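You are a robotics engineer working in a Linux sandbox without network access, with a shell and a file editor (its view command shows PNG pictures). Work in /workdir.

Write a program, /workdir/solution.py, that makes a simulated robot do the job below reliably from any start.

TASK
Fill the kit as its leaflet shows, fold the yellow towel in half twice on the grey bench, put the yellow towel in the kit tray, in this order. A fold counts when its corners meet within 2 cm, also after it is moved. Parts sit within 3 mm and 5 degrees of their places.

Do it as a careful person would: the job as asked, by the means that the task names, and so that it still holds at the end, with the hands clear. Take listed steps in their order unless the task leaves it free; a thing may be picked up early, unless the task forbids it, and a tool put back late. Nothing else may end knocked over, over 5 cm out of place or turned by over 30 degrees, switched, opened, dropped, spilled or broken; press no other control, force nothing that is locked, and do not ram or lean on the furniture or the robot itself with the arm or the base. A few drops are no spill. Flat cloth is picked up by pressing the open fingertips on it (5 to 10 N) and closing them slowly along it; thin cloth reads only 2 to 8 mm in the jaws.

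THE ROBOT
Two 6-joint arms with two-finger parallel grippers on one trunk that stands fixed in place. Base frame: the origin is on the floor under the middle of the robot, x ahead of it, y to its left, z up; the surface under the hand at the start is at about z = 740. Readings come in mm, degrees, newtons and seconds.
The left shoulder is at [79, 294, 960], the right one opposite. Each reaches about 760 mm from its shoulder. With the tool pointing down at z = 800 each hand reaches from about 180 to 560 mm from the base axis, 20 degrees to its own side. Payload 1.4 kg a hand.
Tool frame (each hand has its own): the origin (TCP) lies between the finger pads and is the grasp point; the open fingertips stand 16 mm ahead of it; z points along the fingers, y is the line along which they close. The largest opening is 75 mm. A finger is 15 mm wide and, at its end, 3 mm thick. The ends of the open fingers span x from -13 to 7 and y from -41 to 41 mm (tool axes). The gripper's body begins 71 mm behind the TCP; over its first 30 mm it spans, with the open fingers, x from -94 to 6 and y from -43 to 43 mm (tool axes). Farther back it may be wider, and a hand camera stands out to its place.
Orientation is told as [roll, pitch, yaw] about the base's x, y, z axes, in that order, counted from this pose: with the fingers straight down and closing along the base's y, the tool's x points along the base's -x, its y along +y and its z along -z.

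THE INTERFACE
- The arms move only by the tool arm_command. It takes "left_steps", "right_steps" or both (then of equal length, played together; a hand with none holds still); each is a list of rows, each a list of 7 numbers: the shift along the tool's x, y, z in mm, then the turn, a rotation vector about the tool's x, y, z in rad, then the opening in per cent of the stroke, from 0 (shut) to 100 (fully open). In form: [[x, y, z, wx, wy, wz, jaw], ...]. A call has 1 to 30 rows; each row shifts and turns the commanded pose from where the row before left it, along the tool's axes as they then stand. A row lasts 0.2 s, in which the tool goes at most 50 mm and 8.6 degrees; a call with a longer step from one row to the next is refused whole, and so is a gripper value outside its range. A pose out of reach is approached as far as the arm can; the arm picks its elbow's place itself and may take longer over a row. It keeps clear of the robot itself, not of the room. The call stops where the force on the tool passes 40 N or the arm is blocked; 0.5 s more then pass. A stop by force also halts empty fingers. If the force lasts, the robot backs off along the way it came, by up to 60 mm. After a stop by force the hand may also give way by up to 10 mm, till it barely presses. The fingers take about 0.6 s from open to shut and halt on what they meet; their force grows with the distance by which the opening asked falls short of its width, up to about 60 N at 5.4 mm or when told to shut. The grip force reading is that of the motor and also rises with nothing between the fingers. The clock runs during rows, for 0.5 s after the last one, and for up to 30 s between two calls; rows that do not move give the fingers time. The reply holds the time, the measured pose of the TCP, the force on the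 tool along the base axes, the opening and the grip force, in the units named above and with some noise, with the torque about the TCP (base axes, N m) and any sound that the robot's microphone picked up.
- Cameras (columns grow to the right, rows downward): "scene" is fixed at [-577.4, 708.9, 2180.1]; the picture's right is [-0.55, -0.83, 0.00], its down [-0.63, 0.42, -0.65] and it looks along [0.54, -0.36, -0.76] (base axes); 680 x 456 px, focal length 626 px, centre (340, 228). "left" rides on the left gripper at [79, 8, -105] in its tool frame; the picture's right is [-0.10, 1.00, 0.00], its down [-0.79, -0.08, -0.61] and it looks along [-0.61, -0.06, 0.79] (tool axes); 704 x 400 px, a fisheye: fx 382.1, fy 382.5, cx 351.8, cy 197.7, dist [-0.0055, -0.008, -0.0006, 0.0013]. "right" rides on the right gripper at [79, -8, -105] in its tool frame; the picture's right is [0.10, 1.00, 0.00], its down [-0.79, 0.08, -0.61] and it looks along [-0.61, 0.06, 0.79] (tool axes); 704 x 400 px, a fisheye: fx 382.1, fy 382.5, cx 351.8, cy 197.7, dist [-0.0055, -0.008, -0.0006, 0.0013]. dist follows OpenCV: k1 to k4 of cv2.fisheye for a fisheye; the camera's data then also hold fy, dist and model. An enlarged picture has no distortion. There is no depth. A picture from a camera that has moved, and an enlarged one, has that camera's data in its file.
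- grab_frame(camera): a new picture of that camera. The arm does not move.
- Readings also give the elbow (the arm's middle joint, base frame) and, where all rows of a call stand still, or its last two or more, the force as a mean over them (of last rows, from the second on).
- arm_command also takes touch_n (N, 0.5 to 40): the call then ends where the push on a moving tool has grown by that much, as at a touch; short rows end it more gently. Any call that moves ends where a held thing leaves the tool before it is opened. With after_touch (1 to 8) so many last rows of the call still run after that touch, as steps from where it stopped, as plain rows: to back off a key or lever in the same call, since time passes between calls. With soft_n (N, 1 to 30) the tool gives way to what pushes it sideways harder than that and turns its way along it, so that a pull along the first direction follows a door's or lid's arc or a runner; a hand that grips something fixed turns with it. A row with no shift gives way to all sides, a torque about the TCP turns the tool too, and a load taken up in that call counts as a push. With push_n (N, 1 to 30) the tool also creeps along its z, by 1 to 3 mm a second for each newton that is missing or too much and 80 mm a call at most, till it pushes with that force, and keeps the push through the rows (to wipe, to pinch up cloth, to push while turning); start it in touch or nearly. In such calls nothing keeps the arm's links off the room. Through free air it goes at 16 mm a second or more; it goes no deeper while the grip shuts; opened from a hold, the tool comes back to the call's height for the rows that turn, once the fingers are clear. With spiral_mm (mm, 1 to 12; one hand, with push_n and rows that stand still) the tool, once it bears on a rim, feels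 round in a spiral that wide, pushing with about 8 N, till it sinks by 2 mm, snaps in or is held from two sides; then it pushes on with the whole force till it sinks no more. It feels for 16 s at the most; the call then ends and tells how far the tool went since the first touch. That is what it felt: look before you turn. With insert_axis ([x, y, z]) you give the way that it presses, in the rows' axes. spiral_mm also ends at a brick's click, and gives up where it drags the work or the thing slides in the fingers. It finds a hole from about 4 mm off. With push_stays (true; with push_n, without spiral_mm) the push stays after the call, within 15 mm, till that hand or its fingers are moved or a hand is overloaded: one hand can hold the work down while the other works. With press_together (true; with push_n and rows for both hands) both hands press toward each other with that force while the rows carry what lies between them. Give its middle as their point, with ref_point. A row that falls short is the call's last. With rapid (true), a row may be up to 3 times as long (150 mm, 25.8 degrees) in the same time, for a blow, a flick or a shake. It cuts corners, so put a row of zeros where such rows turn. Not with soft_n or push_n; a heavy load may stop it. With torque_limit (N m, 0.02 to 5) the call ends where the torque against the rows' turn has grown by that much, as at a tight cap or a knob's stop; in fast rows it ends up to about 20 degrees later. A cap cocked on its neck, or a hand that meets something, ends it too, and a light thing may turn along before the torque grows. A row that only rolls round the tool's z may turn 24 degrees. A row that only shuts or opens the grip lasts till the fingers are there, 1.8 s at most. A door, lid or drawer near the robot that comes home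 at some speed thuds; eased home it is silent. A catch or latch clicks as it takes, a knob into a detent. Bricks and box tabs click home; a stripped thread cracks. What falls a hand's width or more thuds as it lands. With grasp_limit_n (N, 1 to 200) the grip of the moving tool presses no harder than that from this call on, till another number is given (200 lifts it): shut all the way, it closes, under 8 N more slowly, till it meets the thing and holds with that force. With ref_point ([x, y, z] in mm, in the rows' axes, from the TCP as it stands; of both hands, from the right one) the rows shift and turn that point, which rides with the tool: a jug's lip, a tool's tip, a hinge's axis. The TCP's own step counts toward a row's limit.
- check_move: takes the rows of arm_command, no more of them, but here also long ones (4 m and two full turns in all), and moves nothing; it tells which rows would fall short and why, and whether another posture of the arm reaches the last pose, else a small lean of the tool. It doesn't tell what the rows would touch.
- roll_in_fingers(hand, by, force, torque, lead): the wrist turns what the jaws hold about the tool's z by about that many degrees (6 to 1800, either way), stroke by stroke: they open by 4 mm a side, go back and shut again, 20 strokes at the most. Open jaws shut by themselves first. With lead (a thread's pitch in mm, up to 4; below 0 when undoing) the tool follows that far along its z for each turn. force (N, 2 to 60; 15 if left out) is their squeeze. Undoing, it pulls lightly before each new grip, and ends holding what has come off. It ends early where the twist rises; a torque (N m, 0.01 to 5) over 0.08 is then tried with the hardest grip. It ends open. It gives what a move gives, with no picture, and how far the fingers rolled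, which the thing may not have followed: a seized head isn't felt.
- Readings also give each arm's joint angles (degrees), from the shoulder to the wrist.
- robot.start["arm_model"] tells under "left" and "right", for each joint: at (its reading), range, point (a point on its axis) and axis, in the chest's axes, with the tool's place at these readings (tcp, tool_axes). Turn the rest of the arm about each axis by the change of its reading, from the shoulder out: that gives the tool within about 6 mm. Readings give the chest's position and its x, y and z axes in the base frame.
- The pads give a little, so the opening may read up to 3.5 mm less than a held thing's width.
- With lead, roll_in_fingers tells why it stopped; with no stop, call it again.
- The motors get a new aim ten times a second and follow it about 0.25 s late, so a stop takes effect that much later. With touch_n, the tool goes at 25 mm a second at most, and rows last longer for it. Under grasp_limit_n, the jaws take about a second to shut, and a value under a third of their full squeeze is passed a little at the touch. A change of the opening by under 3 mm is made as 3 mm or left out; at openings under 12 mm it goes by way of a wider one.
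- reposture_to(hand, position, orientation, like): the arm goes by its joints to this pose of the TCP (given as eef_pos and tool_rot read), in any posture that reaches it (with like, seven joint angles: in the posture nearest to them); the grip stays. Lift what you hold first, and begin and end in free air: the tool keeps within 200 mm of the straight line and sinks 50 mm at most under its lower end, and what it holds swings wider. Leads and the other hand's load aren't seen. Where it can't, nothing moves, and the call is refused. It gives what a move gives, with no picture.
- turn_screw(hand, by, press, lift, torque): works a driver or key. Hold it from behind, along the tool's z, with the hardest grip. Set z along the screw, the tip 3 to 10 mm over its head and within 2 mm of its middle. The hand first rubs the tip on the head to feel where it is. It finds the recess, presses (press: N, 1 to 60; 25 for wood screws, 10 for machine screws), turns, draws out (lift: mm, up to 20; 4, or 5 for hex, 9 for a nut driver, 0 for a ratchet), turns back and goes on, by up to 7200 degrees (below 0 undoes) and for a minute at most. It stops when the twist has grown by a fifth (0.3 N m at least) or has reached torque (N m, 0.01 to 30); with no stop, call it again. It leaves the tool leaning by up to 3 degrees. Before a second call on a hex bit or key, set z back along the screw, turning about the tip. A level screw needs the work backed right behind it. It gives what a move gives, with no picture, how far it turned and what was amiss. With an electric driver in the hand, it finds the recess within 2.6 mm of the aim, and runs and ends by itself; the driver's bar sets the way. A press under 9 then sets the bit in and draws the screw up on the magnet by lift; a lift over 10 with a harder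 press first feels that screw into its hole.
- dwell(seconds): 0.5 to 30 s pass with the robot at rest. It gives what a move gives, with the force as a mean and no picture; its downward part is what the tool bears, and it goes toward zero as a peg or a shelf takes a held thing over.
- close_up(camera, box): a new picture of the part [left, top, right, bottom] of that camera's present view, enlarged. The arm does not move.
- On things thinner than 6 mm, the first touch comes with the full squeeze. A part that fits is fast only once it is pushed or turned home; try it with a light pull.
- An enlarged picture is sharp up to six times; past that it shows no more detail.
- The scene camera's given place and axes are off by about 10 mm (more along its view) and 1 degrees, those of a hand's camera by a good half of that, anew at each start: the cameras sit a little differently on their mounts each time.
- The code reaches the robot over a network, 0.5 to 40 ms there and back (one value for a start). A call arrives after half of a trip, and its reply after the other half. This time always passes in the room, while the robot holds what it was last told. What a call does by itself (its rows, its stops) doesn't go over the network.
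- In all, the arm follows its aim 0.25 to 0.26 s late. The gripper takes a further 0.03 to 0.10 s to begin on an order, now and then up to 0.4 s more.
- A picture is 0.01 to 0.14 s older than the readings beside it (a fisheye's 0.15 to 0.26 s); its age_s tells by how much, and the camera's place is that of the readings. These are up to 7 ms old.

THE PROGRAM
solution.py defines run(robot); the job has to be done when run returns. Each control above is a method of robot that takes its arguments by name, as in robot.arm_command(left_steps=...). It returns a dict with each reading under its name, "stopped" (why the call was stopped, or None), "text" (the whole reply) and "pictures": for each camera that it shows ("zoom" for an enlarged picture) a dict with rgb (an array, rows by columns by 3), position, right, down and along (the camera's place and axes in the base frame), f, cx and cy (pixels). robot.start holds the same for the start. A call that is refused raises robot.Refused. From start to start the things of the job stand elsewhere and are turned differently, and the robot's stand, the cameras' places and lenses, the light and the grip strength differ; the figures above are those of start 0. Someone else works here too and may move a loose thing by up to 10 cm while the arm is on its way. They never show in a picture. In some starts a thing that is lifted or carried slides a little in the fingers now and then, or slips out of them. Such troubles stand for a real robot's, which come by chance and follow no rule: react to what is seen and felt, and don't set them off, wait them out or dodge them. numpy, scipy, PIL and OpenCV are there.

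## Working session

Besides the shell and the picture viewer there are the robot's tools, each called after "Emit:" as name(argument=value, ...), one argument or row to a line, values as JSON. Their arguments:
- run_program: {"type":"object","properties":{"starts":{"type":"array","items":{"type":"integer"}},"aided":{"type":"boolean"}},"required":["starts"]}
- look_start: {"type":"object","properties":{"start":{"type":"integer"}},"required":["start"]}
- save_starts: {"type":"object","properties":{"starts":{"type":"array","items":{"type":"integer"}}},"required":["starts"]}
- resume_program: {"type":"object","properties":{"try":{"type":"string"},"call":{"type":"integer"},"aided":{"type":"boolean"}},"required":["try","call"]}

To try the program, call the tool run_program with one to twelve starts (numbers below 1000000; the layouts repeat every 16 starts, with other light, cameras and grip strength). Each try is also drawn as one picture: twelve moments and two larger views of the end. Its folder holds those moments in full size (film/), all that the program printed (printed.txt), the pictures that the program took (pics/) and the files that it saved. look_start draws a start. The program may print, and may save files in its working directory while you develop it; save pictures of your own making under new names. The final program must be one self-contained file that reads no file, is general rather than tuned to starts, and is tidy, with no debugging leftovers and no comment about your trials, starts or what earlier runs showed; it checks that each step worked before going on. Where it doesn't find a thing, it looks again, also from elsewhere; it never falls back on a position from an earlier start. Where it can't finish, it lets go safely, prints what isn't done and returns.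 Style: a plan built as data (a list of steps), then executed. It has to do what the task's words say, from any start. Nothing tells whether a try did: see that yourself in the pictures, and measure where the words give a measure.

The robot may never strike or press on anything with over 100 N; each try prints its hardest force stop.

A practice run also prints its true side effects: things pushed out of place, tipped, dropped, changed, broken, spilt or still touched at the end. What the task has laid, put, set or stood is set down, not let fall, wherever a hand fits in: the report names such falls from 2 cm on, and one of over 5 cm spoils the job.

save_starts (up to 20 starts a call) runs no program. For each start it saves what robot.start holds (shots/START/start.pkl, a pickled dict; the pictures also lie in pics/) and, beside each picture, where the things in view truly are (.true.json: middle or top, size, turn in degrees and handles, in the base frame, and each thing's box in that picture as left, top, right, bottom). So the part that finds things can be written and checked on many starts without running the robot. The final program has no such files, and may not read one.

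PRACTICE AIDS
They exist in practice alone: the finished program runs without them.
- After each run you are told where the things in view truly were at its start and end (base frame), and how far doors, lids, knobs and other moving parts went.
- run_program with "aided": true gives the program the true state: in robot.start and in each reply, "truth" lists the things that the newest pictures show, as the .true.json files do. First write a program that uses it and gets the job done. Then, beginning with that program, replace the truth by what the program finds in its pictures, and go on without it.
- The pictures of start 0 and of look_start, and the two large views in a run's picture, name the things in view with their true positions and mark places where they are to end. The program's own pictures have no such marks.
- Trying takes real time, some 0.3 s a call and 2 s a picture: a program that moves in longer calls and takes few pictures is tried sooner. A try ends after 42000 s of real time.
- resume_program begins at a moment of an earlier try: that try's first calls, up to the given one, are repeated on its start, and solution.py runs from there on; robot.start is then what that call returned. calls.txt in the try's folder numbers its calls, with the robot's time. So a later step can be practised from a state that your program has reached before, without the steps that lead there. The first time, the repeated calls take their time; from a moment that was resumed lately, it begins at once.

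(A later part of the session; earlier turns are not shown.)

```bash
cd /workdir && cat src/i_fold.py src/c_cell.py
```

```text
# ---------------------------------------------------------------- folding the towel

def ahead(work, x, y, yaw=0.0):
    """The frame on the bench that faces as the robot does, so far ahead and to the left of the point between its shoulders."""
    return pose(raised((work.left.shoulder + work.right.shoulder) / 2), yawed(work.facing)) @ pose([x, y, 0], yawed(yaw))


def open_ground(work):
    """How far ahead the middle of the open towel has to lie, to be clear of the bench's edge."""
    return max(apply(inverse(ahead(work, 0, 0)), raised(BENCH[0]))[0] + 178, 360)


def slide_tray(work, goal):
    """Take the tray by its side wall and slide it to this pose."""
    arm, wall = work.right, np.array([-15, TRAY_WALL / 2 - TRAY_HALF[1], 11])
    work.park(work.left)
    for _ in range(4):
        refind_tray(work, arm)
        distance, angle = gap(work.tray, goal)
        if distance < 12 and angle < 5:
            return
        leans = np.arange(-20, 45, 4)
        grips = tip_pose(wall, hand_axes(0, leans))
        room = np.min([hand_room(work, arm, tray @ grips, 30) for tray in (work.tray, goal)], 0)
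        grip = grips[np.argmax(np.minimum(room, 1) - 0.01 * abs(leans))]
        arm.jaw = 30
        work.swing(arm, shifted(work.tray @ grip, 35 * UP))
        work.move({arm: [work.tray @ grip]}, step=10)
        work.set_jaws({arm: 0}, grasp_limit_n=40)
        if arm.width > TRAY_WALL / 3:
            work.move({arm: [goal @ grip]}, step=12, rest=1)
            work.settle({arm: goal @ grip}, 4)
            work.bear_down([arm], 0)
            work.tray = levelled(arm.tool @ inverse(grip))
        work.set_jaws({arm: 30})
        work.move({arm: [shifted(arm.tool, 50 * UP)]}, step=15)
    raise Failure("the tray would not slide")


def make_room(work):
    """Slide the tray to the right, out of the way of the towel."""
    y = np.clip(ahead(work, 380, -400)[1, 3], BENCH[0, 1] + 0.75 * TRAY_HALF[1], 0)
    slide_tray(work, pose([0, y, 0]))


def trail_out(work):
    """Lift the towel by the corner that stands out most, or failing that anywhere, and trail it out across the bench.

    What only the right hand can reach is just brought over to the left one.
    """
    shape = work.towel
    middle = shape.points.mean(0)
    corners = sorted(shape.corners(), key=lambda corner: corner.doubt - length(corner.tip - middle) / 20 + work.random.uniform())
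    spots = [(corner.tip, corner.inward) for corner in corners] + [(tip, heading(middle - tip)) for tip in shape.points[::30]]
    for arm, (tip, inward) in itertools.product(work.arms, spots):
        side = np.sign(wrapped(inward - work.facing))
        tools = plan_pinch(work, [tip + 46 * toward(inward)], [inward], [inward - 90 * side], 40, [arm])
        if tools:
            break
    else:
        raise Failure("the towel cannot be reached")
    log('trail', told(tools), tip, round(inward))
    pinch(work, tools)
    hanger, hang = Hanger(work, tools, inward), 1.28 * TOWEL_SIDE
    end = ahead(work, 370, -110, 90) if side > 0 else ahead(work, 430, 400, -105)
    hanger.go([at_height(blend(hanger.frame, end @ pose([hang, 0, 0]), 0.4), 180)])
    hanger.lay_out(end, hang, hang + 50)


def hang_out(work, tools, inward):
    """Lift the towel by two spots of its rim, stretch it and lay it down again, toward the robot or away from it."""
    pinch(work, tools)
    work.hangings += 1
    hanger, hang = Hanger(work, tools, inward), TOWEL_SIDE - 50
    middle = ahead(work, open_ground(work), 50, 180 * (abs(wrapped(inward - work.facing)) > 90))
    hanger.go([at_height(blend(hanger.frame, middle, share), share * (hang + 70)) for share in (0.35, 1)])
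    middle = work.outward(work.left, middle, max(hanger.tighten() / 2 - 150, 0))
    hanger.lay_out(middle @ pose([-105, 0, 0]), hang, hang + 50)


def rim_grips(work):
    """Pinches for both hands on the towel's trailing rim, with the heading from them into the cloth; or None."""
    for ends in work.towel.chords(PINCH_INSET)[:40]:
        inward = heading(ends[1] - ends[0]) + 90
        yaw = work.facing + wrapped(inward - work.facing, 180)
        tools = plan_pinch(work, ends, [inward - 35, inward + 35], [yaw, yaw], 30)
        if tools:
            log('pair', ends.round().ravel(), round(length(ends[1] - ends[0])), round(inward), told(tools))
            return tools, inward
    return None


def leeway(work):
    """By how much a flaw in the outline is forgiven, once it has outlasted many hangings."""
    return 2.5 * max(work.hangings - 5, 0)


def lies_open(work):
    """Whether all four corners of the towel lie out, whatever pleats are left where it was held."""
    first, *trailed, last = work.towel.quadrangle()
    breadth = min(length(trailed[0].tip - trailed[1].tip) - 12, length(first.tip - last.tip))
    return work.towel.share > 0.72 and max(TOWEL_SIDE - 42 - breadth, *map(work.towel.dog_ear, trailed)) < leeway(work)


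def spread_towel(work):
    """Lift the towel and lay it out again till it lies open."""
    see_towel(work)
    for _ in range(7):
        grips = work.towel.share > 0.32 and rim_grips(work)
        if grips:
            hang_out(work, *grips)
        else:
            trail_out(work)
        see_towel(work)
        if lies_open(work):
            return
        mark(work)
    raise Failure("the towel does not lie open yet")


def smooth_towel(work):
    """Draw the open towel flat along its diagonals, till its outline is the full rectangle.

    A corner that stays turned in lies under the cloth, where no stroke reaches it.
    """
    strokes = np.zeros(2)
    while True:
        corners = work.towel.quadrangle()
        tips = np.array([corner.tip for corner in corners])
        slacks = TOWEL_DIAGONAL - length(tips[:2] - tips[2:])
        dog_ears = np.reshape([work.towel.dog_ear(corner) > leeway(work) for corner in corners], (2, 2)).any(0)
        log('slacks', slacks, dog_ears * 1)
        if max(*slacks, work.towel.rectangle()[2] - 1) < 10 + strokes.sum() + leeway(work) and not dog_ears.any():
            closeups(work)
            return
        if strokes.sum() == 4 or (dog_ears * strokes > (slacks > 20)).any():
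            raise Failure("the towel does not lie flat")
        diagonal = np.argmax(slacks + 15 * dog_ears - 5 * strokes)
        smooth(work, tips[diagonal::2], max(slacks[diagonal] + 6, 0), ahead(work, open_ground(work), 50)[:2, 3])
        strokes[diagonal] += 1
        see_towel(work)


def fold_once(work):
    """Lift the towel by its middle line with both hands and lay it down doubled, the crease toward the robot.

    It is laid slantwise, so that both hands have room side by side for the second fold.
    """
    frame, size, _ = work.towel.rectangle()
    width, depth = TOWEL_SIDES if size[1] < TOWEL_SIDE - 2 else TOWEL_SIDES[::-1]
    places, axis = apply(frame, [[(size[0] - depth) / 2, side * (width / 2 - 36), 0] for side in (-1, 1)]), heading(frame[:3, 0])
    tools = plan_pinch(work, places, [axis] * 2, [(axis - 90, axis + 90)] * 2, 10)
    if tools is None:
        raise Failure("the open towel cannot be reached")
    pinch(work, tools, 50)
    log('F1', told(tools), tips(work, frame), rel(frame))
    full(work, *work.arms)
    work.towel_size = np.array([depth / 2, width])
    hanger = Hanger(work, work.arms, work.facing)
    hanger.widen(8)
    end = ahead(work, open_ground(work) / 2 + 92, 26, -32)
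    hanger.double(end, depth / 2 - 20, 225, 12, 40)
    work.set_jaws({arm: 18 for arm in work.arms})
    hanger.go([end @ twist([-35, 0, 35, 0, -40, 0])], 12)
    hanger.withdraw()


def fold_again(work):
    """Lift the doubled towel by its middle line and lay it down doubled again, the crease toward the tray.

    A pinch on top would catch only the upper layer of the open edge. So the left hand first lifts the crease,
    which raises a ridge through both layers, and the right hand takes that ridge without pressing on it.
    """
    (left, right), (frame, (width, depth), _) = work.arms, work.towel.rectangle()
    crease, yaw = frame @ pose([-width / 2, 0, 0]), heading(frame[:3, 0])
    bite = tip_pose(apply(crease, [20, 7, 0]), hand_axes(yaw, 36))
    tent, ridge = shifted(bite, 64 * UP), tip_pose(apply(crease, [width - 39, 9, 22]), hand_axes(yaw, -30, 14))
    ridge = eased(work, {right: ridge}, crease @ pose(np.zeros(3), yawed(90)))[right]
    log('F2', told({left: bite, right: ridge}))
    if min(left.slack(bite), right.slack(ridge)) < 0:
        raise Failure("the doubled towel cannot be reached")
    pinch(work, {left: bite}, 56)
    full(work, left)
    work.move({left: [tent]}, step=8)
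    log('tent', tips(work, frame)[0], rel(frame))
    right.jaw = 48
    high, low = (eased(work, {right: shifted(ridge, z * UP + x * crease[:3, 0])})[right] for x, z in ((75, 80), (25, 42)))
    work.reach(right, high, 120)
    work.move({right: [low, ridge]}, 12, 1)
    full(work, right)
    clamp(work, [right])
    if right.width < 3.4 * LAYER:
        full(work, right)
        work.set_jaws({right: 54})
        work.move({left: [shifted(tent, -15 * UP)], right: [shifted(ridge, -12 * UP)]}, 6, 1)
        clamp(work, [right])
    log('ridge', right.width, tips(work, frame), rel(frame))
    full(work, right)
    if not holds(left) or right.width < 3.4 * LAYER:
        raise Failure("the fingers did not catch the cloth")
    work.towel_size = np.array([depth / 2, width])
    hanger = Hanger(work, work.arms, yaw + 90)
    hanger.turn_hands({left: hand_axes(-90, 40, 18), right: hand_axes(-90, -18, 18)})
    hanger.double(shifted(ahead(work, 296, -90, 42), 5 * UP), depth / 2 - 34, 205, 12, 14)


def way_in(work, distance, z):
    """Where the right hand holds the folded towel at this distance from its place in the bay.

    The towel is held off its middle and lags in turning, so the hand comes in slantwise and turned beyond square.
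    """
    return work.tray @ pose(BAY_MIDDLE + [54 - distance / 3, distance - 52, z], yawed(106))


def turn_stack(work):
    """Turn the folded towel toward the tray and let go of it; the right hand stays open round its crease."""
    (left, right), hanger = work.arms, Hanger(work, [work.right], work.towel_trailing)
    work.set_jaws({left: 18})
    out = shifted(left.aim, hanger.frame[:3, :3] @ [-24, 12, 24])
    away = tip_pose(apply(hanger.frame, [20, 190, 100]), hand_axes(work.towel_trailing - 90, 24))
    glide(work, [{left: tool, right: right.aim} for tool in (out, away)], 12, 0, hanger.frame)
    work.set_jaws({left: 0})
    work.park(left)
    say(work, 'alone')
    end = way_in(work, 228, 8)
    hanger.turn_hands({right: hand_axes(-90, -14, 44)})
    hanger.go([at_height(blend(hanger.frame, end, share), z) for share, z in ((0, 45), (0.5, 45))] + [end], 10, 1)
    work_jaws(work, [right], 20, right.tool[:3, 3] - 100 * UP)
    work.expect_towel(end @ pose(np.zeros(3), yawed(-20)), [20, -55], [165, 160])
    say(work, 'turned')
    full(work, right)


def check_fold(work):
    """See that the towel's outline is the rectangle that the first fold should have left."""
    see_towel(work, 3.0)
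    _, size, stray = work.towel.rectangle()
    closeups(work)
    if abs(size - work.towel_size).max() > 14 or stray > 12:
        raise Failure("the towel's corners do not meet")


def check_stack(work):
    """See that the twice folded towel has straight and square edges where it lies free of the right hand."""
    hand = pose(raised(apply(work.right.tool, FINGERTIP * UP)), yawed(work.towel_trailing))
    see_towel(work, 5.0, beyond=hand @ pose([45, 0, 0]))
    _, size, stray = work.towel.rectangle()
    closeups(work)
    if abs(size - work.towel_size)[1] > 14 or stray > 12:
        raise Failure("the towel's corners do not meet")


def stow_towel(work):
    """Take the folded towel by its crease and draw it over the tray's wall into the bay."""
    arm = work.right
    work.park(work.left)
    clamp(work, [arm], arm.tool[:3, 3] - 100 * UP)
    if not holds(arm):
        raise Failure("the fingers did not catch the folded towel")
    hanger = Hanger(work, [arm], heading(way_in(work, 0, 0)[:3, 0]))
    hanger.go([way_in(work, *station) for station in ((240, 50), (205, 86), (135, 86), (65, 58), (0, 24))], 12, 1)
    work_jaws(work, hanger.hands, 20, hanger.frame[:3, 3] - 100 * UP)
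    hanger.go([hanger.frame @ pose([-x, 0, z]) for x, z in ((40, 20), (65, 58))], 8)
    say(work, 'out')
    work.expect_towel(work.tray @ pose(BAY_MIDDLE, yawed(90)), [-130, -120], [130, 120])


def pat_towel(work):
    """Press the four stacked corners flat."""
    see_towel(work, TRAY_FLOOR + 5, convex=True)
    pat(work, work.towel.quadrangle()[1])


def check_tray(work):
    """See that the towel lies inside the tray's bay, still folded."""
    see_towel(work, TRAY_FLOOR + 5, convex=True)
    _, size, stray = work.towel.rectangle()
    closeups(work)
    if abs(apply(inverse(work.tray), raised(work.towel.points)) - BAY_MIDDLE).max() > TRAY_HALF[1]:
        raise Failure("the towel is not inside the bay")
    if abs(size - work.towel_size).max() > 18 or stray > 18:
        raise Failure("the towel has come unfolded")


def fetch_tray(work):
    """Slide the tray back to where it was found."""
    if gap(work.tray, np.eye(4))[0] > 12:
        slide_tray(work, np.eye(4))


# ---------------------------------------------------------------- the workplace

BENCH = np.array([[-200.0, -440.0], [420.0, 800.0]])
LEAFLET_LEAN, LEAFLET_HEIGHT = 30.0, 275.0


class Workplace(Rig):
    """The robot together with what it knows of the bench."""

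    def __init__(self, robot):
        super().__init__(robot)
        self.tray = np.eye(4)
        self.leaflet = None
        self.orders = []
        self.parts = {}
        self.filled = set()
        self.towel = None
        self.towel_size = None
        self.towel_trailing = 0.0
        self.hangings = 0
        self.towel_area = raised(grid([-170, 170], [150, 550], 30)).reshape(-1, 3)
        self.random = np.random.default_rng(0)

    @property
    def taken(self):
        return [order.place for order in self.filled]

    @property
    def facing(self):
        return heading(self.right.stand[:3, 0])

    def expect_towel(self, frame, low, high):
        self.towel_trailing = heading(frame[:3, 0])
        self.towel_area = apply(frame, raised(grid(low, high, 30))).reshape(-1, 3)

    def leaflet_room(self, points):
        """Distance of points from the leaflet; till it is found, from all the space behind the tray."""
        if self.leaflet is None:
            return TRAY_HALF[0] + 0.25 * points[..., 2] - points[..., 0]
        foot, half_width = self.leaflet
        x, y, z = np.moveaxis(apply(inverse(foot), points), -1, 0)
        lean = np.radians(LEAFLET_LEAN)
        return outside(z * np.sin(lean) - x * np.cos(lean), abs(y) - half_width, z - LEAFLET_HEIGHT)

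    def tray_room(self, points):
        x, y, z = np.moveaxis(apply(inverse(self.tray), points), -1, 0)
        beyond = outside(abs(x) - TRAY_HALF[0], abs(y) - TRAY_HALF[1])
        walls = np.minimum(abs(beyond + TRAY_WALL / 2), abs(x - FOAM_END - TRAY_WALL / 2)) - TRAY_WALL / 2
        return np.min([outside(beyond, z - TRAY_FLOOR), outside(beyond, x - FOAM_END, z - FOAM_TOP),
                       outside(np.maximum(beyond, walls), z - TRAY_RIM)], 0)

    def drawn_in(self, arm, bearing, z=200.0):
        return pose(raised(arm.shoulder[:2] + 300 * toward(bearing), z), hand_axes(bearing))

    def route(self, arm, goal, floor):
        """A way to the pose through free air above `floor`, with the hand drawn in if need be."""
        first, last = (at_height(tool, max(tool[2, 3], floor)) for tool in (arm.tool, goal))
        bearings = [arm.bearing(tool[:3, 3]) for tool in (first, last)]
        near, far = (self.drawn_in(arm, bearing, floor + 20) for bearing in bearings)
        high = [self.drawn_in(arm, bearing) for bearing in bearings]
        routes, other = [], self.other(arm)
        for detour in ([], [near], [far], high[:1], high[1:], high):
            path = arm.joint_path([first, *detour, last])
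            path[:, 2, 3] = np.maximum(path[:, 2, 3], floor)
            room = np.min([self.leaflet_room(apply_each(path, arm.outline(arm.width))).min(1) - 45,
                           arm.body_room(path) - 5, arms_apart((arm, path), (other, other.tool[None]))[:, 0] - 25], 0)
            routes.append((np.maximum(-room, 0).max() + 4 * len(routes), [first, *path, goal]))
        return min(routes, key=lambda route: route[0])[1]

    def swing(self, arm, goal, floor=110.0):
        """Go to a pose through free air; returns whether the hand got there."""
        for extra in (0, 0, 50):
            self.move({arm: self.route(arm, goal, floor + extra)}, rest=2)
            if gap(arm.tool, goal)[0] < 14:
                return True
            log('RESYNC', gap(arm.tool, goal))
            arm.forget_command()
        return False

    def reach(self, arm, goal, floor=110.0):
        if not self.swing(arm, goal, floor):
            raise Failure(f"the {arm.hand} hand did not get where it was sent")

    def outward(self, arm, tool, distance):
        """The pose shifted to the arm's own side."""
        return shifted(tool, distance * unit(arm.shoulder - self.other(arm).shoulder))

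    def parking(self, arm):
        return self.drawn_in(arm, self.facing + (65 if arm is self.left else -65), 220)

    def is_parked(self, arm):
        return gap(arm.tool, self.parking(arm))[0] < 40

    def park(self, arm):
        """Fold the arm away to its own side."""
        if not self.is_parked(arm):
            self.reach(arm, self.parking(arm))

    def lookouts(self, arm, count=30000):
        """A random choice of tool poses in free air from which the camera can look round."""
        bearing = np.radians(self.random.uniform(-110, 110, count))
        reach, z = self.random.uniform(170, 620, count), self.random.uniform(110, 400, count)
        places = np.c_[arm.pivot[:2] + reach[:, None] * toward(np.degrees(bearing)), BENCH_HEIGHT + z]
        wrists = self.random.uniform([-65, -45, -110], [20, 45, 110], (count, 3))
        axes = turn(bearing[:, None] * UP) @ Rotation.from_euler("YXZ", wrists, degrees=True).as_matrix()
        tools = arm.stand @ pose(places, axes @ FINGERS_DOWN)
        tools = tools[arm.slack(tools) > 5]
        points = apply_each(tools, arm.outline(arm.width))
        free = (points[..., 2] > 90) & (self.leaflet_room(points) > 45)
        tools, other = tools[free.all(1) & (arm.body_room(tools) > 35)], self.other(arm)
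        return tools[arms_apart((arm, tools), (other, other.tool[None]))[:, 0] > 50]

    @staticmethod
    def in_sight(arm, tools, points, border=12):
        """For each tool pose, which of the points its camera would have in plain view."""
        lens = arm.lens
        lens.frame, lens.clear = arm.mount, np.ones_like(lens.clear)
        for hull in gripper_hulls(arm.width):
            lens.hide(hull, border + 8)
        pixels = lens.pixels(apply_each(inverse(tools @ arm.mount), points))
        inside = ((pixels > border) & (pixels < lens.size - border)).all(-1)
        columns, rows = np.moveaxis(np.clip(pixels, 0, lens.size - 1).astype(int), -1, 0)
        return inside & (lens.clear[rows, columns] > 0)

    def face(self, arm, points, border=20, within=400, normal=UP, steepness=0.7):
        """Take the camera to where it sees most of the points well; returns which it sees."""
        tools = self.lookouts(arm)
        sight = (tools @ arm.mount)[:, None, :3, 3] - points
        squareness = unit(sight) @ normal
        seen = self.in_sight(arm, tools, points, border) & (length(sight) < within) & (squareness > steepness)
        effort = length(arm.angles_for(tools) - arm.angles_for(arm.tool))
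        best = np.argmax((seen * (1 + squareness)).mean(1) - 0.02 * effort)
        if seen[best].any():
            self.swing(arm, tools[best])
        return seen[best]

    def survey(self, arm, points, most, **wishes):
        """Pictures that between them show the points."""
        for _ in range(most):
            seen = self.face(arm, points, **wishes)
            if seen.any():
                yield self.look(arm)
            if seen.all() or not seen.any():
                return
            points = points[~seen]


def find_tray(work):
    """Look round for the tray, and found the bench frame on it."""
    work.set_jaws({arm: 0 for arm in work.arms})
    work.park(work.left)
    arm = work.right
    for reach, bearing in itertools.product((260, 350), (30, -10, 55, -45)):
        place = raised(arm.shoulder[:2] + reach * toward(bearing), 230)
        work.move({arm: arm.joint_path([arm.tool, pose(place, hand_axes(bearing - 25))])}, rest=2)
        view = work.look(arm)
        tray = search_tray(view)
        if tray is not None:
            arm.calibrate([(view.read_frame, inverse(tray) @ view.frame)])
            work.left.rough_stand = arm.rough_stand
            work.left.set_errors(work.left.errors)
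            return
    raise Failure("the kit tray is nowhere to be seen")


def foam_marks(work):
    return apply(work.tray, raised(grid([-160, -108], [-52, 108], 27), FOAM_TOP)).reshape(-1, 3)


def calibrate_arm(work, hand, wanted=10):
    """Learn the arm's errors by looking at the tray from many postures."""
    arm, other = work.arms if hand == "left" else work.arms[::-1]
    work.park(other)
    marks = foam_marks(work)
    sightings, visited = [], [arm.angles_for(arm.tool)]
    for _ in range(3 * wanted):
        tools = work.lookouts(arm)
        sight = (tools @ arm.mount)[:, :3, 3] - marks.mean(0)
        tools = tools[(length(sight) < 400) & (unit(sight)[:, 2] > 0.7)]
        tools = tools[np.argsort(-work.in_sight(arm, tools, marks, 20).mean(1), kind="stable")[:60]]
        angles = arm.angles_for(tools)
        novelty = length((angles[:, None] - visited) * [2, 1, 1, 1, 1.5, 0.7]).min(1)
        visited.append(angles[np.argmax(novelty)])
        work.swing(arm, tools[np.argmax(novelty)])
        view = work.look(arm)
        tray = track_tray(view, work.tray, (14, 9, 6, 4, 3, 2, 2)) if sightings else None
        tray = search_tray(view) if tray is None else tray
        if tray is None:
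            log('cal lost')
            continue
        sightings.append((view.read_frame, work.tray @ inverse(tray) @ view.frame))
        misfit = arm.calibrate(sightings)
        if misfit.max() > 4:
            log('cal pop', hand, len(sightings), misfit.round(1))
            sightings.pop(int(np.argmax(misfit)))
            arm.calibrate(sightings)
        if len(sightings) == wanted:
            log('cal', hand, misfit.round(1))
            arm.calibrated = True
            return
    raise Failure(f"the {hand} arm could not be calibrated on the tray")


def refind_tray(work, arm):
    """Look where the tray stands now."""
    for shift in ([0, 0, 0], [0, -90, 0], [0, 90, 0], [90, 0, 0]):
        work.face(arm, foam_marks(work) + shift, border=50, within=450)
        view = work.look(arm)
        tray = track_tray(view, work.tray, (12, 8, 5, 3, 2, 2), work.taken)
        tray = search_tray(view, work.taken) if tray is None else tray
        if tray is not None:
            log('refind', tray[:3, 3], heading(tray[:3, 0]))
            work.tray = levelled(tray)
            return
    raise Failure("the kit tray was lost from sight")
```

```bash
cd /workdir && cat dev/dbg.py; cat sm.py fl.sh; cat dev/u8.py dev/v6.py dev/vt.py
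```

```text
import pickle, time
np.set_printoptions(precision=1,suppress=True,linewidth=200)
_T0=time.time()
def log(*a):
    import re
    t=' '.join(map(str,a));t=re.sub(r'np\.\w+|array|, dtype=\w+|[()]','',t);t=re.sub(r'(\.\d\d)\d+',r'\1',t);t=re.sub(r' +',' ',t).replace('[ ','[').replace(' ]',']')
    with open('out.txt','a') as f:print(f'{getattr(Rig,"n",0)}:',t,file=f)
_call=Rig.call;Rig.n=0;SETTLE=[];Rig.truth={};VIEWS=[]
def _dcall(self,control,**k):
    r=_call(self,control,**k);Rig.n+=1;self.last=r
    for t in r.get('truth') or []:
        if 'centre' in t:Rig.truth[t['name']]=t
    if r.get('stopped') and 'touch' not in str(r['stopped']):log('STOP',r['stopped'])
    if 'out of reach' in r.get('text',''):log('REACH',[l[:11]+l[56:190] for l in r['text'].split('\n') if 'out of reach' in l],*([[np.degrees(a.angles_for(a.aim)).round() for a in self.arms],arms_apart(*[(a,a.aim[None]) for a in self.arms])] if 'other arm' in r['text'] else []))
    return r
Rig.call=_dcall
_look=Rig.look
def _dlook(self,arm,at=None):
    v=_look(self,arm,at);d=dict(v.__dict__);d['clear']=(v.clear>0);VIEWS.append(dict(view=d,n=Rig.n,hand=arm.hand,tool=arm.tool,width=arm.width,truth=dict(Rig.truth),T0=getattr(Rig,'T0',None),tag=getattr(self,'tag','')));return v
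Rig.look=_dlook
def save_state(w,f='state.pkl'):
    pickle.dump(dict(arms=[(a.rough_stand,a.errors) for a in w.arms],truth=Rig.truth,extra={k:v for k,v in w.__dict__.items() if k in('tray','leaflet','bench')}),open(f,'wb'))
def save_views():
    for v in VIEWS:
        d=v['view'];d['rgb']=cv2.imencode('.jpg',d['rgb'],[cv2.IMWRITE_JPEG_QUALITY,97,cv2.IMWRITE_JPEG_SAMPLING_FACTOR,cv2.IMWRITE_JPEG_SAMPLING_FACTOR_444])[1];d['clear']=cv2.imencode('.png',np.uint8(d['clear']))[1]
    pickle.dump(VIEWS,open('views.pkl','wb'))
def load_state(w,S):
    for a,(r,e) in zip(w.arms,S['arms']):a.rough_stand=r;a.set_errors(e);a.calibrated=True
    w.__dict__.update(S['extra']);Rig.truth.update(S['truth'])
def TT():
    t=Rig.truth['kit tray'];return inverse(pose([*t['centre'][:2],740],yawed(t['yaw']+90)))
import traceback
def guarded(f):
    def run(robot):
        try:f(robot)
        except Failure as e:log('FAILURE',e)
        except Exception:open('out.txt','a').write(traceback.format_exc()[-900:])
        finally:save_views();log('real time',round(time.time()-_T0))
    return run

import os,hashlib
def startup(robot):
    w=Workplace(robot);key=hashlib.md5(robot.start['pictures']['scene']['rgb'][::40,::40].tobytes()[:0]+repr((robot.start['pictures']['scene']['position'],robot.start['left_eef_pos'])).encode()).hexdigest()[:8];f=f'/workdir/dev/cal/{key}.pkl'
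    if os.path.exists(f):
        load_state(w,pickle.load(open(f,'rb')));w.set_jaws({a:0 for a in w.arms});w.park(w.left)
    else:
        find_tray(w)
        for h in HANDS:calibrate_arm(w,h)
        save_state(w,f)
    return w
def C():return apply(Rig.T0,Rig.truth['yellow towel']['own_corners']).round().astype(int) if 'yellow towel' in Rig.truth else np.zeros(0)
def CC():
    c=C()
    if not len(c):return ''
    if np.ptp(c[:,:2],axis=0).max()<60:
        return f'{c[0].tolist()} {(c[1:]-c[0]).tolist()} SPREAD {length(c[:,None]-c).max():.0f}'.replace(', ',',')
    return str(c.tolist()).replace(', ',',')
SNAP={}
def snap(w,a,r=50):
    w.tag='end';w.look(a,apply(a.tool,np.array(list(itertools.product((-r*.8,r*.8),(-r,r),(16,))))+[15,0,0]))
def peek(w,p=None,r=200):
    S=View(pickle.load(open(SCENE,'rb'))['pictures']['scene'])
    p=np.mean([apply(a.tool,[0,0,16]) for a in w.arms if not w.is_parked(a)],0) if p is None else p
    c=S.project(apply(inverse(w.right.stand),p));h=r*626/1800
    pic=w.call('close_up',camera='scene',box=[int(c[0]-1.4*h),int(c[1]-h),int(c[0]+1.4*h),int(c[1]+h)])['pictures']['zoom']
    v=View(pic);d=dict(v.__dict__);d['clear']=v.clear>0;VIEWS.append(dict(view=d,n=Rig.n,hand='scene',truth=dict(Rig.truth),T0=Rig.T0,tag='snap'))
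SCENE='/workdir/shots/0/start.pkl'
def full(w,*arms):
    for a in arms:w.tag='snap';w.look(a)
def say(w,t,extra=None):
    log(t,*[f'{a.width}/{a.squeeze}N z{apply(a.tool,[0,0,16])[2]:.0f}' for a in w.arms],CC() if extra is None else [e.round() for e in extra.values()])
    if t in SNAP.get(Rig.k,''):peek(w)
    if t.upper() in SNAP.get(Rig.k,''):full(w,*w.arms)
def show(w):
    s=w.towel;f,size,stray=s.rectangle()
    log('shape',round(s.share,2),f[:2,3].round(),round(heading(f[:3,0])),size.round(),round(stray),[round(c.bluntness) for c in s.quadrangle()] if stray<30 else '',CC())
def mark(w):checkpoint(w,Rig.k,'mark')
def _key(r):return '/workdir/dev/cp/%.1f_%.0f_%.0f.pkl'%(r['clock'],*[np.round(sum(r[h+'_eef_pos'])/5) for h in HANDS])
def checkpoint(w,k,name):
    r=w.call('dwell',seconds=.5);rb=w.robot;w.robot=None
    import io,sys
    S=dict(w=_plain(w),n=Rig.n,k=k,truth=Rig.truth,T0=getattr(Rig,'T0',None),pos=r['left_eef_pos']+r['right_eef_pos']);pickle.dump(S,open(_key(r),'wb'));pickle.dump(S,open(f'cp{Rig.n}.pkl','wb'));w.robot=rb;log('CP next',k,name,'t',r['clock'],round(time.time()-_T0))
def _plain(w):
    d=dict(w.__dict__);d.pop('last',0);d.pop('left');d.pop('right');d['arms']=[{**a.__dict__,'lens':{**a.lens.__dict__,'rgb':None,'clear':np.uint8(a.lens.clear)}} for a in w.arms]
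    d['orders']=[o.__dict__ for o in w.orders];d['parts']={w.orders.index(o):p.__dict__ for o,p in w.parts.items()};d['filled']=[w.orders.index(o) for o in w.filled];d['towel']=w.towel and w.towel.__dict__;return d
def _mk(c,d):o=c.__new__(c);o.__dict__.update(d);return o
def _work(d):
    w=_mk(Workplace,d);w.left,w.right=w.arms=[_mk(Arm,{**a,'lens':_mk(View,a['lens'])}) for a in d['arms']];w.orders=[_mk(Part,o) for o in d['orders']]
    w.parts={w.orders[i]:_mk(Part,p) for i,p in d['parts'].items()};w.filled={w.orders[i] for i in d['filled']};w.towel=d['towel'] and _mk(Shape,d['towel']);return w
def restore(robot):
    import glob
    r=robot.start
    if r['clock']==0:
        Rig.truth.update({t['name']:t for t in r.get('truth') or [] if 'centre' in t})
        w=startup(robot)
        if Rig.truth:Rig.T0=TT()
        return w,0
    L=[pickle.load(open(f,'rb')) for f in glob.glob('/workdir/dev/cp/*.pkl') if abs(float(f.split('/')[-1].split('_')[0])-r['clock'])<.35]
    S=min(L,key=lambda S:length(np.subtract(S['pos'],r['left_eef_pos']+r['right_eef_pos'])));w=_work(S['w']);w.robot=robot;[a.note(r) for a in w.arms];Rig.n=S['n'];Rig.truth.update(S['truth']);Rig.T0=S['T0'];return w,S['k']
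def steps(robot,first=None,last=99,fails=99,snaps={},cap=1900):
    SNAP.update(snaps)
    w,k=restore(robot);k=max(k,3) if first is None else first;L=JOB+TIDYING;F=Counter()
    w.__dict__.setdefault('towel_area',raised(grid([-170,170],[150,550],30)).reshape(-1,3));w.__dict__.setdefault('towel_trailing',0);w.__dict__.setdefault('hangings',0);w.towel and w.towel.__dict__.setdefault('trailing',0);w.__dict__.setdefault('towel_size',np.array([320,335]))
    while k<min(len(L),last):
        s=L[k];Rig.k=k
        try:s.action(w,*s.arguments);k+=1
        except (Failure,robot.Refused) as e:
            log('FAIL',s.task,e);let_go(w);F[s]+=1;k-=s.back
            if F[s]==s.tries or sum(v for q,v in F.items() if q.action not in(smooth_towel,spread_towel) and L.index(q)>8)>=fails:last=0
        checkpoint(w,k,s.action.__name__)
        if time.time()-_T0>cap and k<12:log('CAP');break
    return w

def rel(f):return str(apply(inverse(f),apply(Rig.T0,Rig.truth['yellow towel']['own_corners'])).round().astype(int).tolist()).replace(', ',',') if 'yellow towel' in Rig.truth else ''
def told(T):return T and [(a.hand[0],*[round(v) for v in Rotation.from_matrix(t[:3,:3]@FINGERS_DOWN).as_euler('ZXY',degrees=True)[[0,2,1]]*[1,-1,1]]) for a,t in T.items()]
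def tips(w,f):return [apply(inverse(f)@a.tool,16*UP).round() for a in w.arms]
def closeups(w):
    f,size,_=w.towel.rectangle();w.tag='close';a=min(w.arms,key=w.is_parked)
    w.look(a,raised(np.r_[w.towel.points-25,w.towel.points+25,w.towel.points+[25,-25],w.towel.points-[25,-25]]));VIEWS[-1].update(outline=w.towel.points,k=Rig.k);w.tag=''
    if Rig.k in(16,19):
        q=w.towel.quadrangle()[1];p=raised(q.apex+18*toward(q.inward)+45*np.array([[1,1],[1,-1],[-1,1],[-1,-1]]),5)
        w.face(a,p,within=330,normal=unit(np.r_[-toward(q.inward-30),.9]),steepness=.5);w.tag='slant';w.look(a,p);w.tag='';VIEWS[-1].update(outline=w.towel.points,k=Rig.k)
import sys,os,re
R=[r for r in sorted(os.listdir('/workdir/runs')) if re.search(sys.argv[1],r)]
for r in R:
    o=[];k=3
    for l in open(f'/workdir/runs/{r}/out.txt'):
        w=l.split()
        if 'CP next' in l:k=int(w[3])
        elif ' shape ' in l:
            m=re.search(r'\] -?\d+ \[(\S+?)\.? (\S+?)\.?\] (\d+)',l);s=f'{m[1]}x{m[2]}/{m[3]}'
            if k==10:o.append(w[2][1:] if w[2][0]=='0' else w[2])
            elif k==11:o.append('S'+s)
            else:
                e=re.search(r'SPREAD (\d+)',l);c=re.search(r'(\[\[.*\]\])$',l.strip())
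                if c and not e:
                    import numpy as np
                    c=np.array(eval(c[1]));d=np.linalg.norm(c[:,None]-c,axis=-1)+np.eye(4)*999;e=[0,'%d,%d'%(d.min(),d.min(1).max())]
                if k!=18:o.append({13:'F1',16:'F2',19:'TRAY'}.get(k,str(k))+f'@{w[0][:-1]}({s} e{e[1] if e else ""})')
        elif w[1:2]==['trail']:o.append('T')
        elif w[1:2]==['pinch'] and re.search(r', 0\.[0-9]( |$)',l.strip()):o.append('x')
        elif w[1:2]==['unfold']:o.append('U')
        elif w[1:2]==['taut']:o.append('H%d'%float(w[3]))
        elif 'FAIL' in l:o.append('<<'+w[0]+' '.join(w[-6:])+'>>')
        elif 'REACH' in l:o.append('R'+('b' if 'body' in l else 'a' if 'other arm' in l else ''))
        elif 'STOP' in l and 'left the tool' not in l:o.append('STOP@'+w[0])
        elif 'real time' in l:o.append('t'+w[-1])
        elif 'Error' in l:o.append(l.strip())
    print(r,' '.join(o))
#!/bin/bash
# fold logs of runs matching $1, from step $2 up to step $3
cd /workdir; for r in $(ls runs | grep -E "$1"); do echo "== $r"; awk -v a=${2:-11} -v b=${3:-19} '/CP next/{k=$4;next} (k>=a&&k<=b)||k==""' runs/$r/out.txt | grep -v -E " hold |seated|plan seats| take |refind|'jar'| down 1 |left the tool${4:+|$4}" | sed 's/\.\([] ,]\)/\1/g; s/ ,/,/g; s/, /,/g; s/lying end/LE/' | cut -c1-${5:-150}; done
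import os,re,sys,pickle,numpy as np
for r in sorted(os.listdir('../runs')):
    if not re.search(sys.argv[1],r):continue
    L=open(f'../runs/{r}/out.txt').read().split('\n')
    I=[i for i,l in enumerate(L) if ': ridge' in l]
    if not I:continue
    g=lambda s:np.array(eval(re.findall(r'\[\[[-\d,\[\]]*\]\]$',s.strip())[0]),float)
    f1=[l for l in L[:I[-1]] if ' F1 ' in l]
    P=g(f1[-1]);o=[np.argmax(P[:,:2]@d) for d in((1,-1),(-1,-1),(-1,1),(1,1))]
    n=int(L[I[-1]].split(':')[0]);V=[v for v in pickle.load(open(f'../runs/{r}/views.pkl','rb')) if v['n']>n+1]
    def show(c,a):
        c=np.array(c,float)[o];a=np.radians(a);c[:,:2]=(c[:,:2]-c[:,:2].mean(0))@np.array([[np.cos(a),-np.sin(a)],[np.sin(a),np.cos(a)]]);return ' '.join('(%3d%4d)'%tuple(p[:2]) for p in c)
    print(r,L[I[-1]].split()[2],'lifted',' '.join('(%3d%4d%4d)'%tuple(p) for p in g(L[I[-1]+1])[o]) if 'lifted' in L[I[-1]+1] else '')
    for name,v,a in(('laid',V[0],42),('turn',[v for v in V if v['hand']=='right'][0],86),('end ',V[-1],90)):print('    ',name,show(v['truth']['yellow towel']['own_corners'],a))
import sys,os
exec(open('/workdir/dev/sol.py').read())
from mo import montage
# args: regex, from-step, to-step, cols, scale
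ims=[];lab=[];a,b,cols=map(int,sys.argv[2:5])
for r in sorted(os.listdir('/workdir/runs')):
    if not re.search(sys.argv[1],r):continue
    K=[(int(l.split(':')[0]),int(l.split()[3])) for l in open(f'../runs/{r}/out.txt') if 'CP next' in l]
    n0=max([n for n,k in K if k==a] or [0]);n1=min([n for n,k in K if n>n0 and not a<=k<=b] or [9999]);L=[l for l in views(r) if l['tag'] in('snap','close','slant') and n0-1<=l['n']<=n1]
    if len(sys.argv)>6:L=[L[i] for i in eval(sys.argv[6]) if -len(L)<=i<len(L)]
    for l in L[:cols]:
        im=l['view'].rgb[...,::-1];k=min(600/im.shape[1],400/im.shape[0]);im=cv2.resize(im,None,fx=k,fy=k,interpolation=cv2.INTER_AREA)[:400,:600];o=np.zeros((400,600,3),np.uint8);o[:im.shape[0],:im.shape[1]]=im;ims.append(o);lab.append(f"s{r[9:]} {l['n']}")
    while len(ims)%cols:ims.append(0*ims[0]);lab.append('')
montage(ims,cols,'v.png',float(sys.argv[5]),lab)
import sys,os
exec(open('/workdir/dev/sol.py').read())
from mo import montage
runs=sorted(os.listdir('/workdir/runs'))
R=runs[-int(sys.argv[1]):] if sys.argv[1].isdigit() and len(sys.argv[1])<3 else [r for r in runs if re.search(sys.argv[1],r)]
ims=[];lab=[]
for r in R:
    for l in views(r):
        if l['tag'] in sys.argv[2].split(','):
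            im=l['view'].rgb[...,::-1];k=min(704/im.shape[1],400/im.shape[0]);im=cv2.resize(im,None,fx=k,fy=k,interpolation=cv2.INTER_AREA)[:400,:704];o=np.zeros((400,704,3),np.uint8);o[:im.shape[0],:im.shape[1]]=im;ims.append(o);lab.append(f"{r[:3]}s{r[9:]} {l['n']}")
s=eval('slice(%s)'%sys.argv[5]) if len(sys.argv)>5 else slice(None)
montage(ims[s],min(len(ims[s]),int(sys.argv[3])),'v.png',float(sys.argv[4]),lab[s])
```

```bash
cd /workdir && grep -nE "log\(|say\(|full\(|show\(|mark\(|closeups|told\(|\.tag|\.dbg|VIEWS|SETTLE|rel\(|tips\(|snap\(|peek\(" src/[b-f]_*.py | cut -c1-220; awk 'length>130' src/*.py | wc -l; ./fl.sh '^154_start(11|13|6|7)$' 11 13 'stroked|release' 210 | tail -75
```

```text
src/b_tray.py:122:    view.dbg = (fitting, round(share, 2))
src/c_cell.py:78:            log('RESYNC', gap(arm.tool, goal))
src/c_cell.py:191:            log('cal lost')
src/c_cell.py:196:            log('cal pop', hand, len(sightings), misfit.round(1))
src/c_cell.py:200:            log('cal', hand, misfit.round(1))
src/c_cell.py:214:            log('refind', tray[:3, 3], heading(tray[:3, 0]))
src/d_parts.py:95:    logarithm = np.log(image + 0.25)
src/d_parts.py:114:            part.dbg = (best[row, column], fitting, round(float(rough), 3))
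src/d_parts.py:149:    return 100 * np.log(cv2.GaussianBlur(np.float32(view.rgb), (0, 0), blur) + 12)
src/d_parts.py:176:    view.dbg = (slides[np.argmax(scores)], round(float(scores.max()), 2), round(share, 2))
src/d_parts.py:177:    VIEWS[-1].update(fit=best @ place, kind=kind, guess=frame)
src/d_parts.py:247:    log('fallen', spot, least, None if best is None else (best.middle, best.frame[:3, 2]))
src/d_parts.py:255:        work.tag = 'fallen'
src/e_leaflet.py:18:        rise = np.log((white + 1.0) / (grey + 1.0)).min(-1)
src/e_leaflet.py:76:        log([(o.kind, round(heading(o.tint)), round(length(o.tint), 2)) for o in orders])
src/f_kit.py:20:    room = np.full(points.shape[:-1], 500.0)
src/f_kit.py:129:    work.tag = 'hover'
src/f_kit.py:134:        log('moved', distance, angle)
src/f_kit.py:137:    log('take', order.kind, round(heading(order.tint)), expected.place, noticed, view.dbg)
src/f_kit.py:171:        VIEWS[-1].update(hold=hold, kind=order.kind)
src/f_kit.py:173:        d = view.dbg
src/f_kit.py:176:        log('  hold', *d, 'tray', view.dbg)
src/f_kit.py:202:            log('  down', len(o), *o, offset(), SETTLE[-2:])
src/f_kit.py:204:    log('  stuck', *o)
src/f_kit.py:214:        log('  seated', view.dbg, round(distance, 1), round(angle, 1), part.dbg)
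src/f_kit.py:228:        work.tag = 'held'
src/f_kit.py:240:            work.tag = 'done'
src/f_kit.py:260:        work.tag = 'rest'
src/f_kit.py:281:        log('plan', destination.__name__, told({work.right: tool}))
src/f_kit.py:294:        work.tag = 'kit'
src/f_kit.py:297:        log('kit', len(doubtful))
3
358: shape 0.9 [-35 98] 169 [314 313] 19 [13,2,23,6] [[118,229,1],[94,-80,4],[-228,-22,1],[-155,282,10]]
358: slacks [44.6 17] [0 0]
358: smooth ['l',-52,9,0,'r',128,3,0] 51
371: shape 0.9 [-28 111] 173 [312 305] 9 [-1,2,10,8] [[135,245,1],[99,-61,4],[-216,-19,2],[-158,283,10]]
371: slacks [25.7 27.1] [0 0]
371: smooth ['l',36,0,0,'r',36,6,0] 33
383: shape 0.94 [-22 104] 171 [323 311] 12 [7,4,12,1] [[139,237,1],[115,-74,8],[-214,-26,2],[-156,281,10]]
383: slacks [23 9.4] [0 0]
383: FAIL smooth the towel the towel does not lie flat
414: slacks [20.3 68.4] [0 0]
414: smooth ['r',43,15,0,'l',43,0,0] 74
426: shape 0.83 [-31 126] 1 [279 307] 17 [-4,-7,8,9] [[104,282,1],[134,-18,4],[-176,-29,1],[-160,278,9]]
426: slacks [41.2 40.3] [0 0]
426: smooth ['r',-42,0,0,'l',-42,0,0] 47
437: shape 0.9 [-70 122] 4 [380 308] 3 [45,2,2,66] [[110,295,1],[134,-18,4],[-186,-43,2],[-182,267,9]]
437: slacks [12.6 32.9] [0 0]
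437: smooth ['r',48,15,0,'l',48,0,0] 39
448: shape 0.95 [-24 118] 2 [323 311] 8 [2,-4,4,8] [[130,280,3],[152,-33,5],[-178,-46,2],[-184,265,9]]
448: slacks [10.5 8.6] [0 0]
459: pinch 'r',2.6 'l',2.3
459: F1 ['r',92,6,0,'l',92,0,0] [[-4,118,1],[-6,-120,1]] [[144,160,1],[155,-157,5],[-135,-166,1],[-147,146,9]]
462: lifted ['l',92,0,0,'r',92,6,0] [[-2,122,180],[1,-124,181]] [[-6,163,30],[21,-146,14],[-8,-165,47],[-20,139,31]]
464: bar [[-3,121,155],[-1,-122,155]] [[5,167,10],[12,-141,1],[-27,-162,23],[-15,142,4]]
464: hung 2.6/11.9N z155 2.6/12.3N z155 [[178,98,10],[18,-166,1],[-26,-163,23],[148,87,4]]
465: laid 2.6/12.0N z5 2.6/11.4N z7 [[107,143,1],[-41,-133,6],[-89,-130,2],[98,123,1]]
469: free 0.0/39.3N z109 0.0/40.2N z111 [[107,143,1],[-41,-133,6],[-89,-130,2],[98,123,1]]
473: shape 0.51 [-42 39] -29 [165 323] 15 [4,8,6,1] [[107,143,1],[-41,-133,6],[-89,-130,2],[98,123,1]]
474: FAIL check the first fold the towel's corners do not meet
== 154_start6
247: slacks [48.2 62.8] [0 0]
247: smooth ['l',45,0,0,'r',45,6,0] 69
256: shape 0.91 [-39 238] 180 [311 312] 9 [9,4,5,3] [[107,393,1],[119,80,3],[-210,76,1],[-220,393,1]]
256: slacks [26.1 19.1] [0 0]
256: smooth ['l',-44,6,0,'r',-44,0,0] 32
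267: shape 0.99 [-19 261] 180 [320 314] 5 [-1,-2,-7,3] [[142,419,1],[140,103,3],[-192,99,1],[-193,414,1]]
267: slacks [-3.6 4.8] [0 0]
277: pinch 'l',2.4 'r',2.6
277: F1 ['l',90,-3,0,'r',90,3,0] [[-11,-124,3],[-4,127,0]] [[-143,-153,1],[-132,165,3],[131,170,1],[154,-142,1]]
280: lifted ['l',90,-3,0,'r',89,2,-7] [[-2,127,182],[-0,-126,180]] [[3,158,45],[13,-150,47],[5,-167,33],[-12,145,9]]
282: bar [[-3,125,154],[1,-127,157]] [[18,156,21],[11,-154,25],[2,-170,11],[-18,133,1]]
282: hung 2.4/11.6N z154 2.6/11.8N z157 [[176,227,21],[3,-30,25],[-13,-39,11],[134,227,1]]
283: laid 2.4/11.7N z5 2.6/10.8N z8 [[82,293,5],[-88,25,5],[-81,5,3],[106,262,1]]
287: free 0.0/35.5N z109 0.0/40.2N z111 [[82,292,5],[-87,25,6],[-80,4,4],[105,262,1]]
291: shape 0.52 [-58 187] -36 [175 321] 9 [27,4,7,1] [[82,292,5],[-87,25,6],[-80,4,4],[105,262,1]]
316: real time 1218
== 154_start7
293: slacks [62.6 58.7] [0 0]
293: smooth ['r',-26,0,0,'l',-26,3,0] 69
304: shape 0.89 [-36 73] 16 [306 324] 26 [-1,18,0,33] [[133,-53,4],[-126,-133,8],[-218,175,1],[75,274,1]]
304: slacks [6.2 54.9] [0 0]
304: smooth ['r',54,30,0,'l',54,0,0] 61
313: shape 0.96 [-29 59] 14 [310 331] 6 [1,-1,5,21] [[163,-68,4],[-140,-140,5],[-221,179,1],[84,254,1]]
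313: slacks [6 18.4] [0 0]
313: smooth ['r',54,36,0,'l',54,0,0] 24
325: shape 0.95 [-38 66] 14 [309 331] 6 [3,-3,4,28] [[154,-58,10],[-148,-134,5],[-231,187,-3],[74,262,1]]
325: slacks [5.9 22.3] [0 0]
325: smooth ['r',53,33,0,'l',53,0,0] 28
339: shape 0.93 [-37 67] 14 [305 330] 9 [3,-7,7,24] [[157,-56,9],[-144,-131,5],[-232,188,-3],[73,259,1]]
339: slacks [14.1 20] [0 0]
339: FAIL smooth the towel the towel does not lie flat
372: slacks [35.6 38] [0 0]
372: smooth ['l',39,0,0,'r',39,15,0] 44
382: shape 0.94 [-38 49] 176 [310 327] 11 [13,-1,10,-5] [[115,-129,1],[-194,-106,5],[-186,224,1],[120,196,1]]
382: slacks [24.7 -4] [0 0]
382: smooth ['l',-46,18,0,'r',-46,0,0] 31
393: shape 0.98 [-30 54] 176 [316 330] 4 [6,4,7,-2] [[120,-127,3],[-193,-105,5],[-177,228,1],[138,206,1]]
393: slacks [8.9 -2.4] [0 0]
404: pinch 'l',2.5 'r',2.3
404: F1 ['l',86,0,0,'r',86,0,0] [[-0,-130,1],[4,135,0]] [[-148,170,3],[106,169,5],[133,-162,1],[-135,-165,1]]
407: lifted ['l',86,0,0,'r',86,0,-7] [[-0,134,169],[1,-132,169]] [[10,-172,33],[-34,-108,46],[7,160,30],[10,163,28]]
409: bar [[-1,133,145],[0,-134,144]] [[3,-168,7],[-34,-136,23],[0,160,6],[8,164,10]]
409: hung 2.3/11.3N z145 2.3/10.9N z144 [[-30,-238,7],[-44,-192,23],[144,39,6],[153,39,10]]
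410: laid 2.3/11.6N z5 2.5/11.5N z9 [[-92,-193,3],[-129,-173,1],[66,89,1],[73,95,3]]
414: free 0.0/34.7N z108 0.0/38.4N z110 [[-89,-196,3],[-126,-178,1],[64,90,1],[71,96,2]]
419: shape 0.47 [-77 -11] -29 [155 332] 5 [30,2,5,-1] [[-89,-196,3],[-126,-178,1],[64,90,1],[71,96,2]]
```

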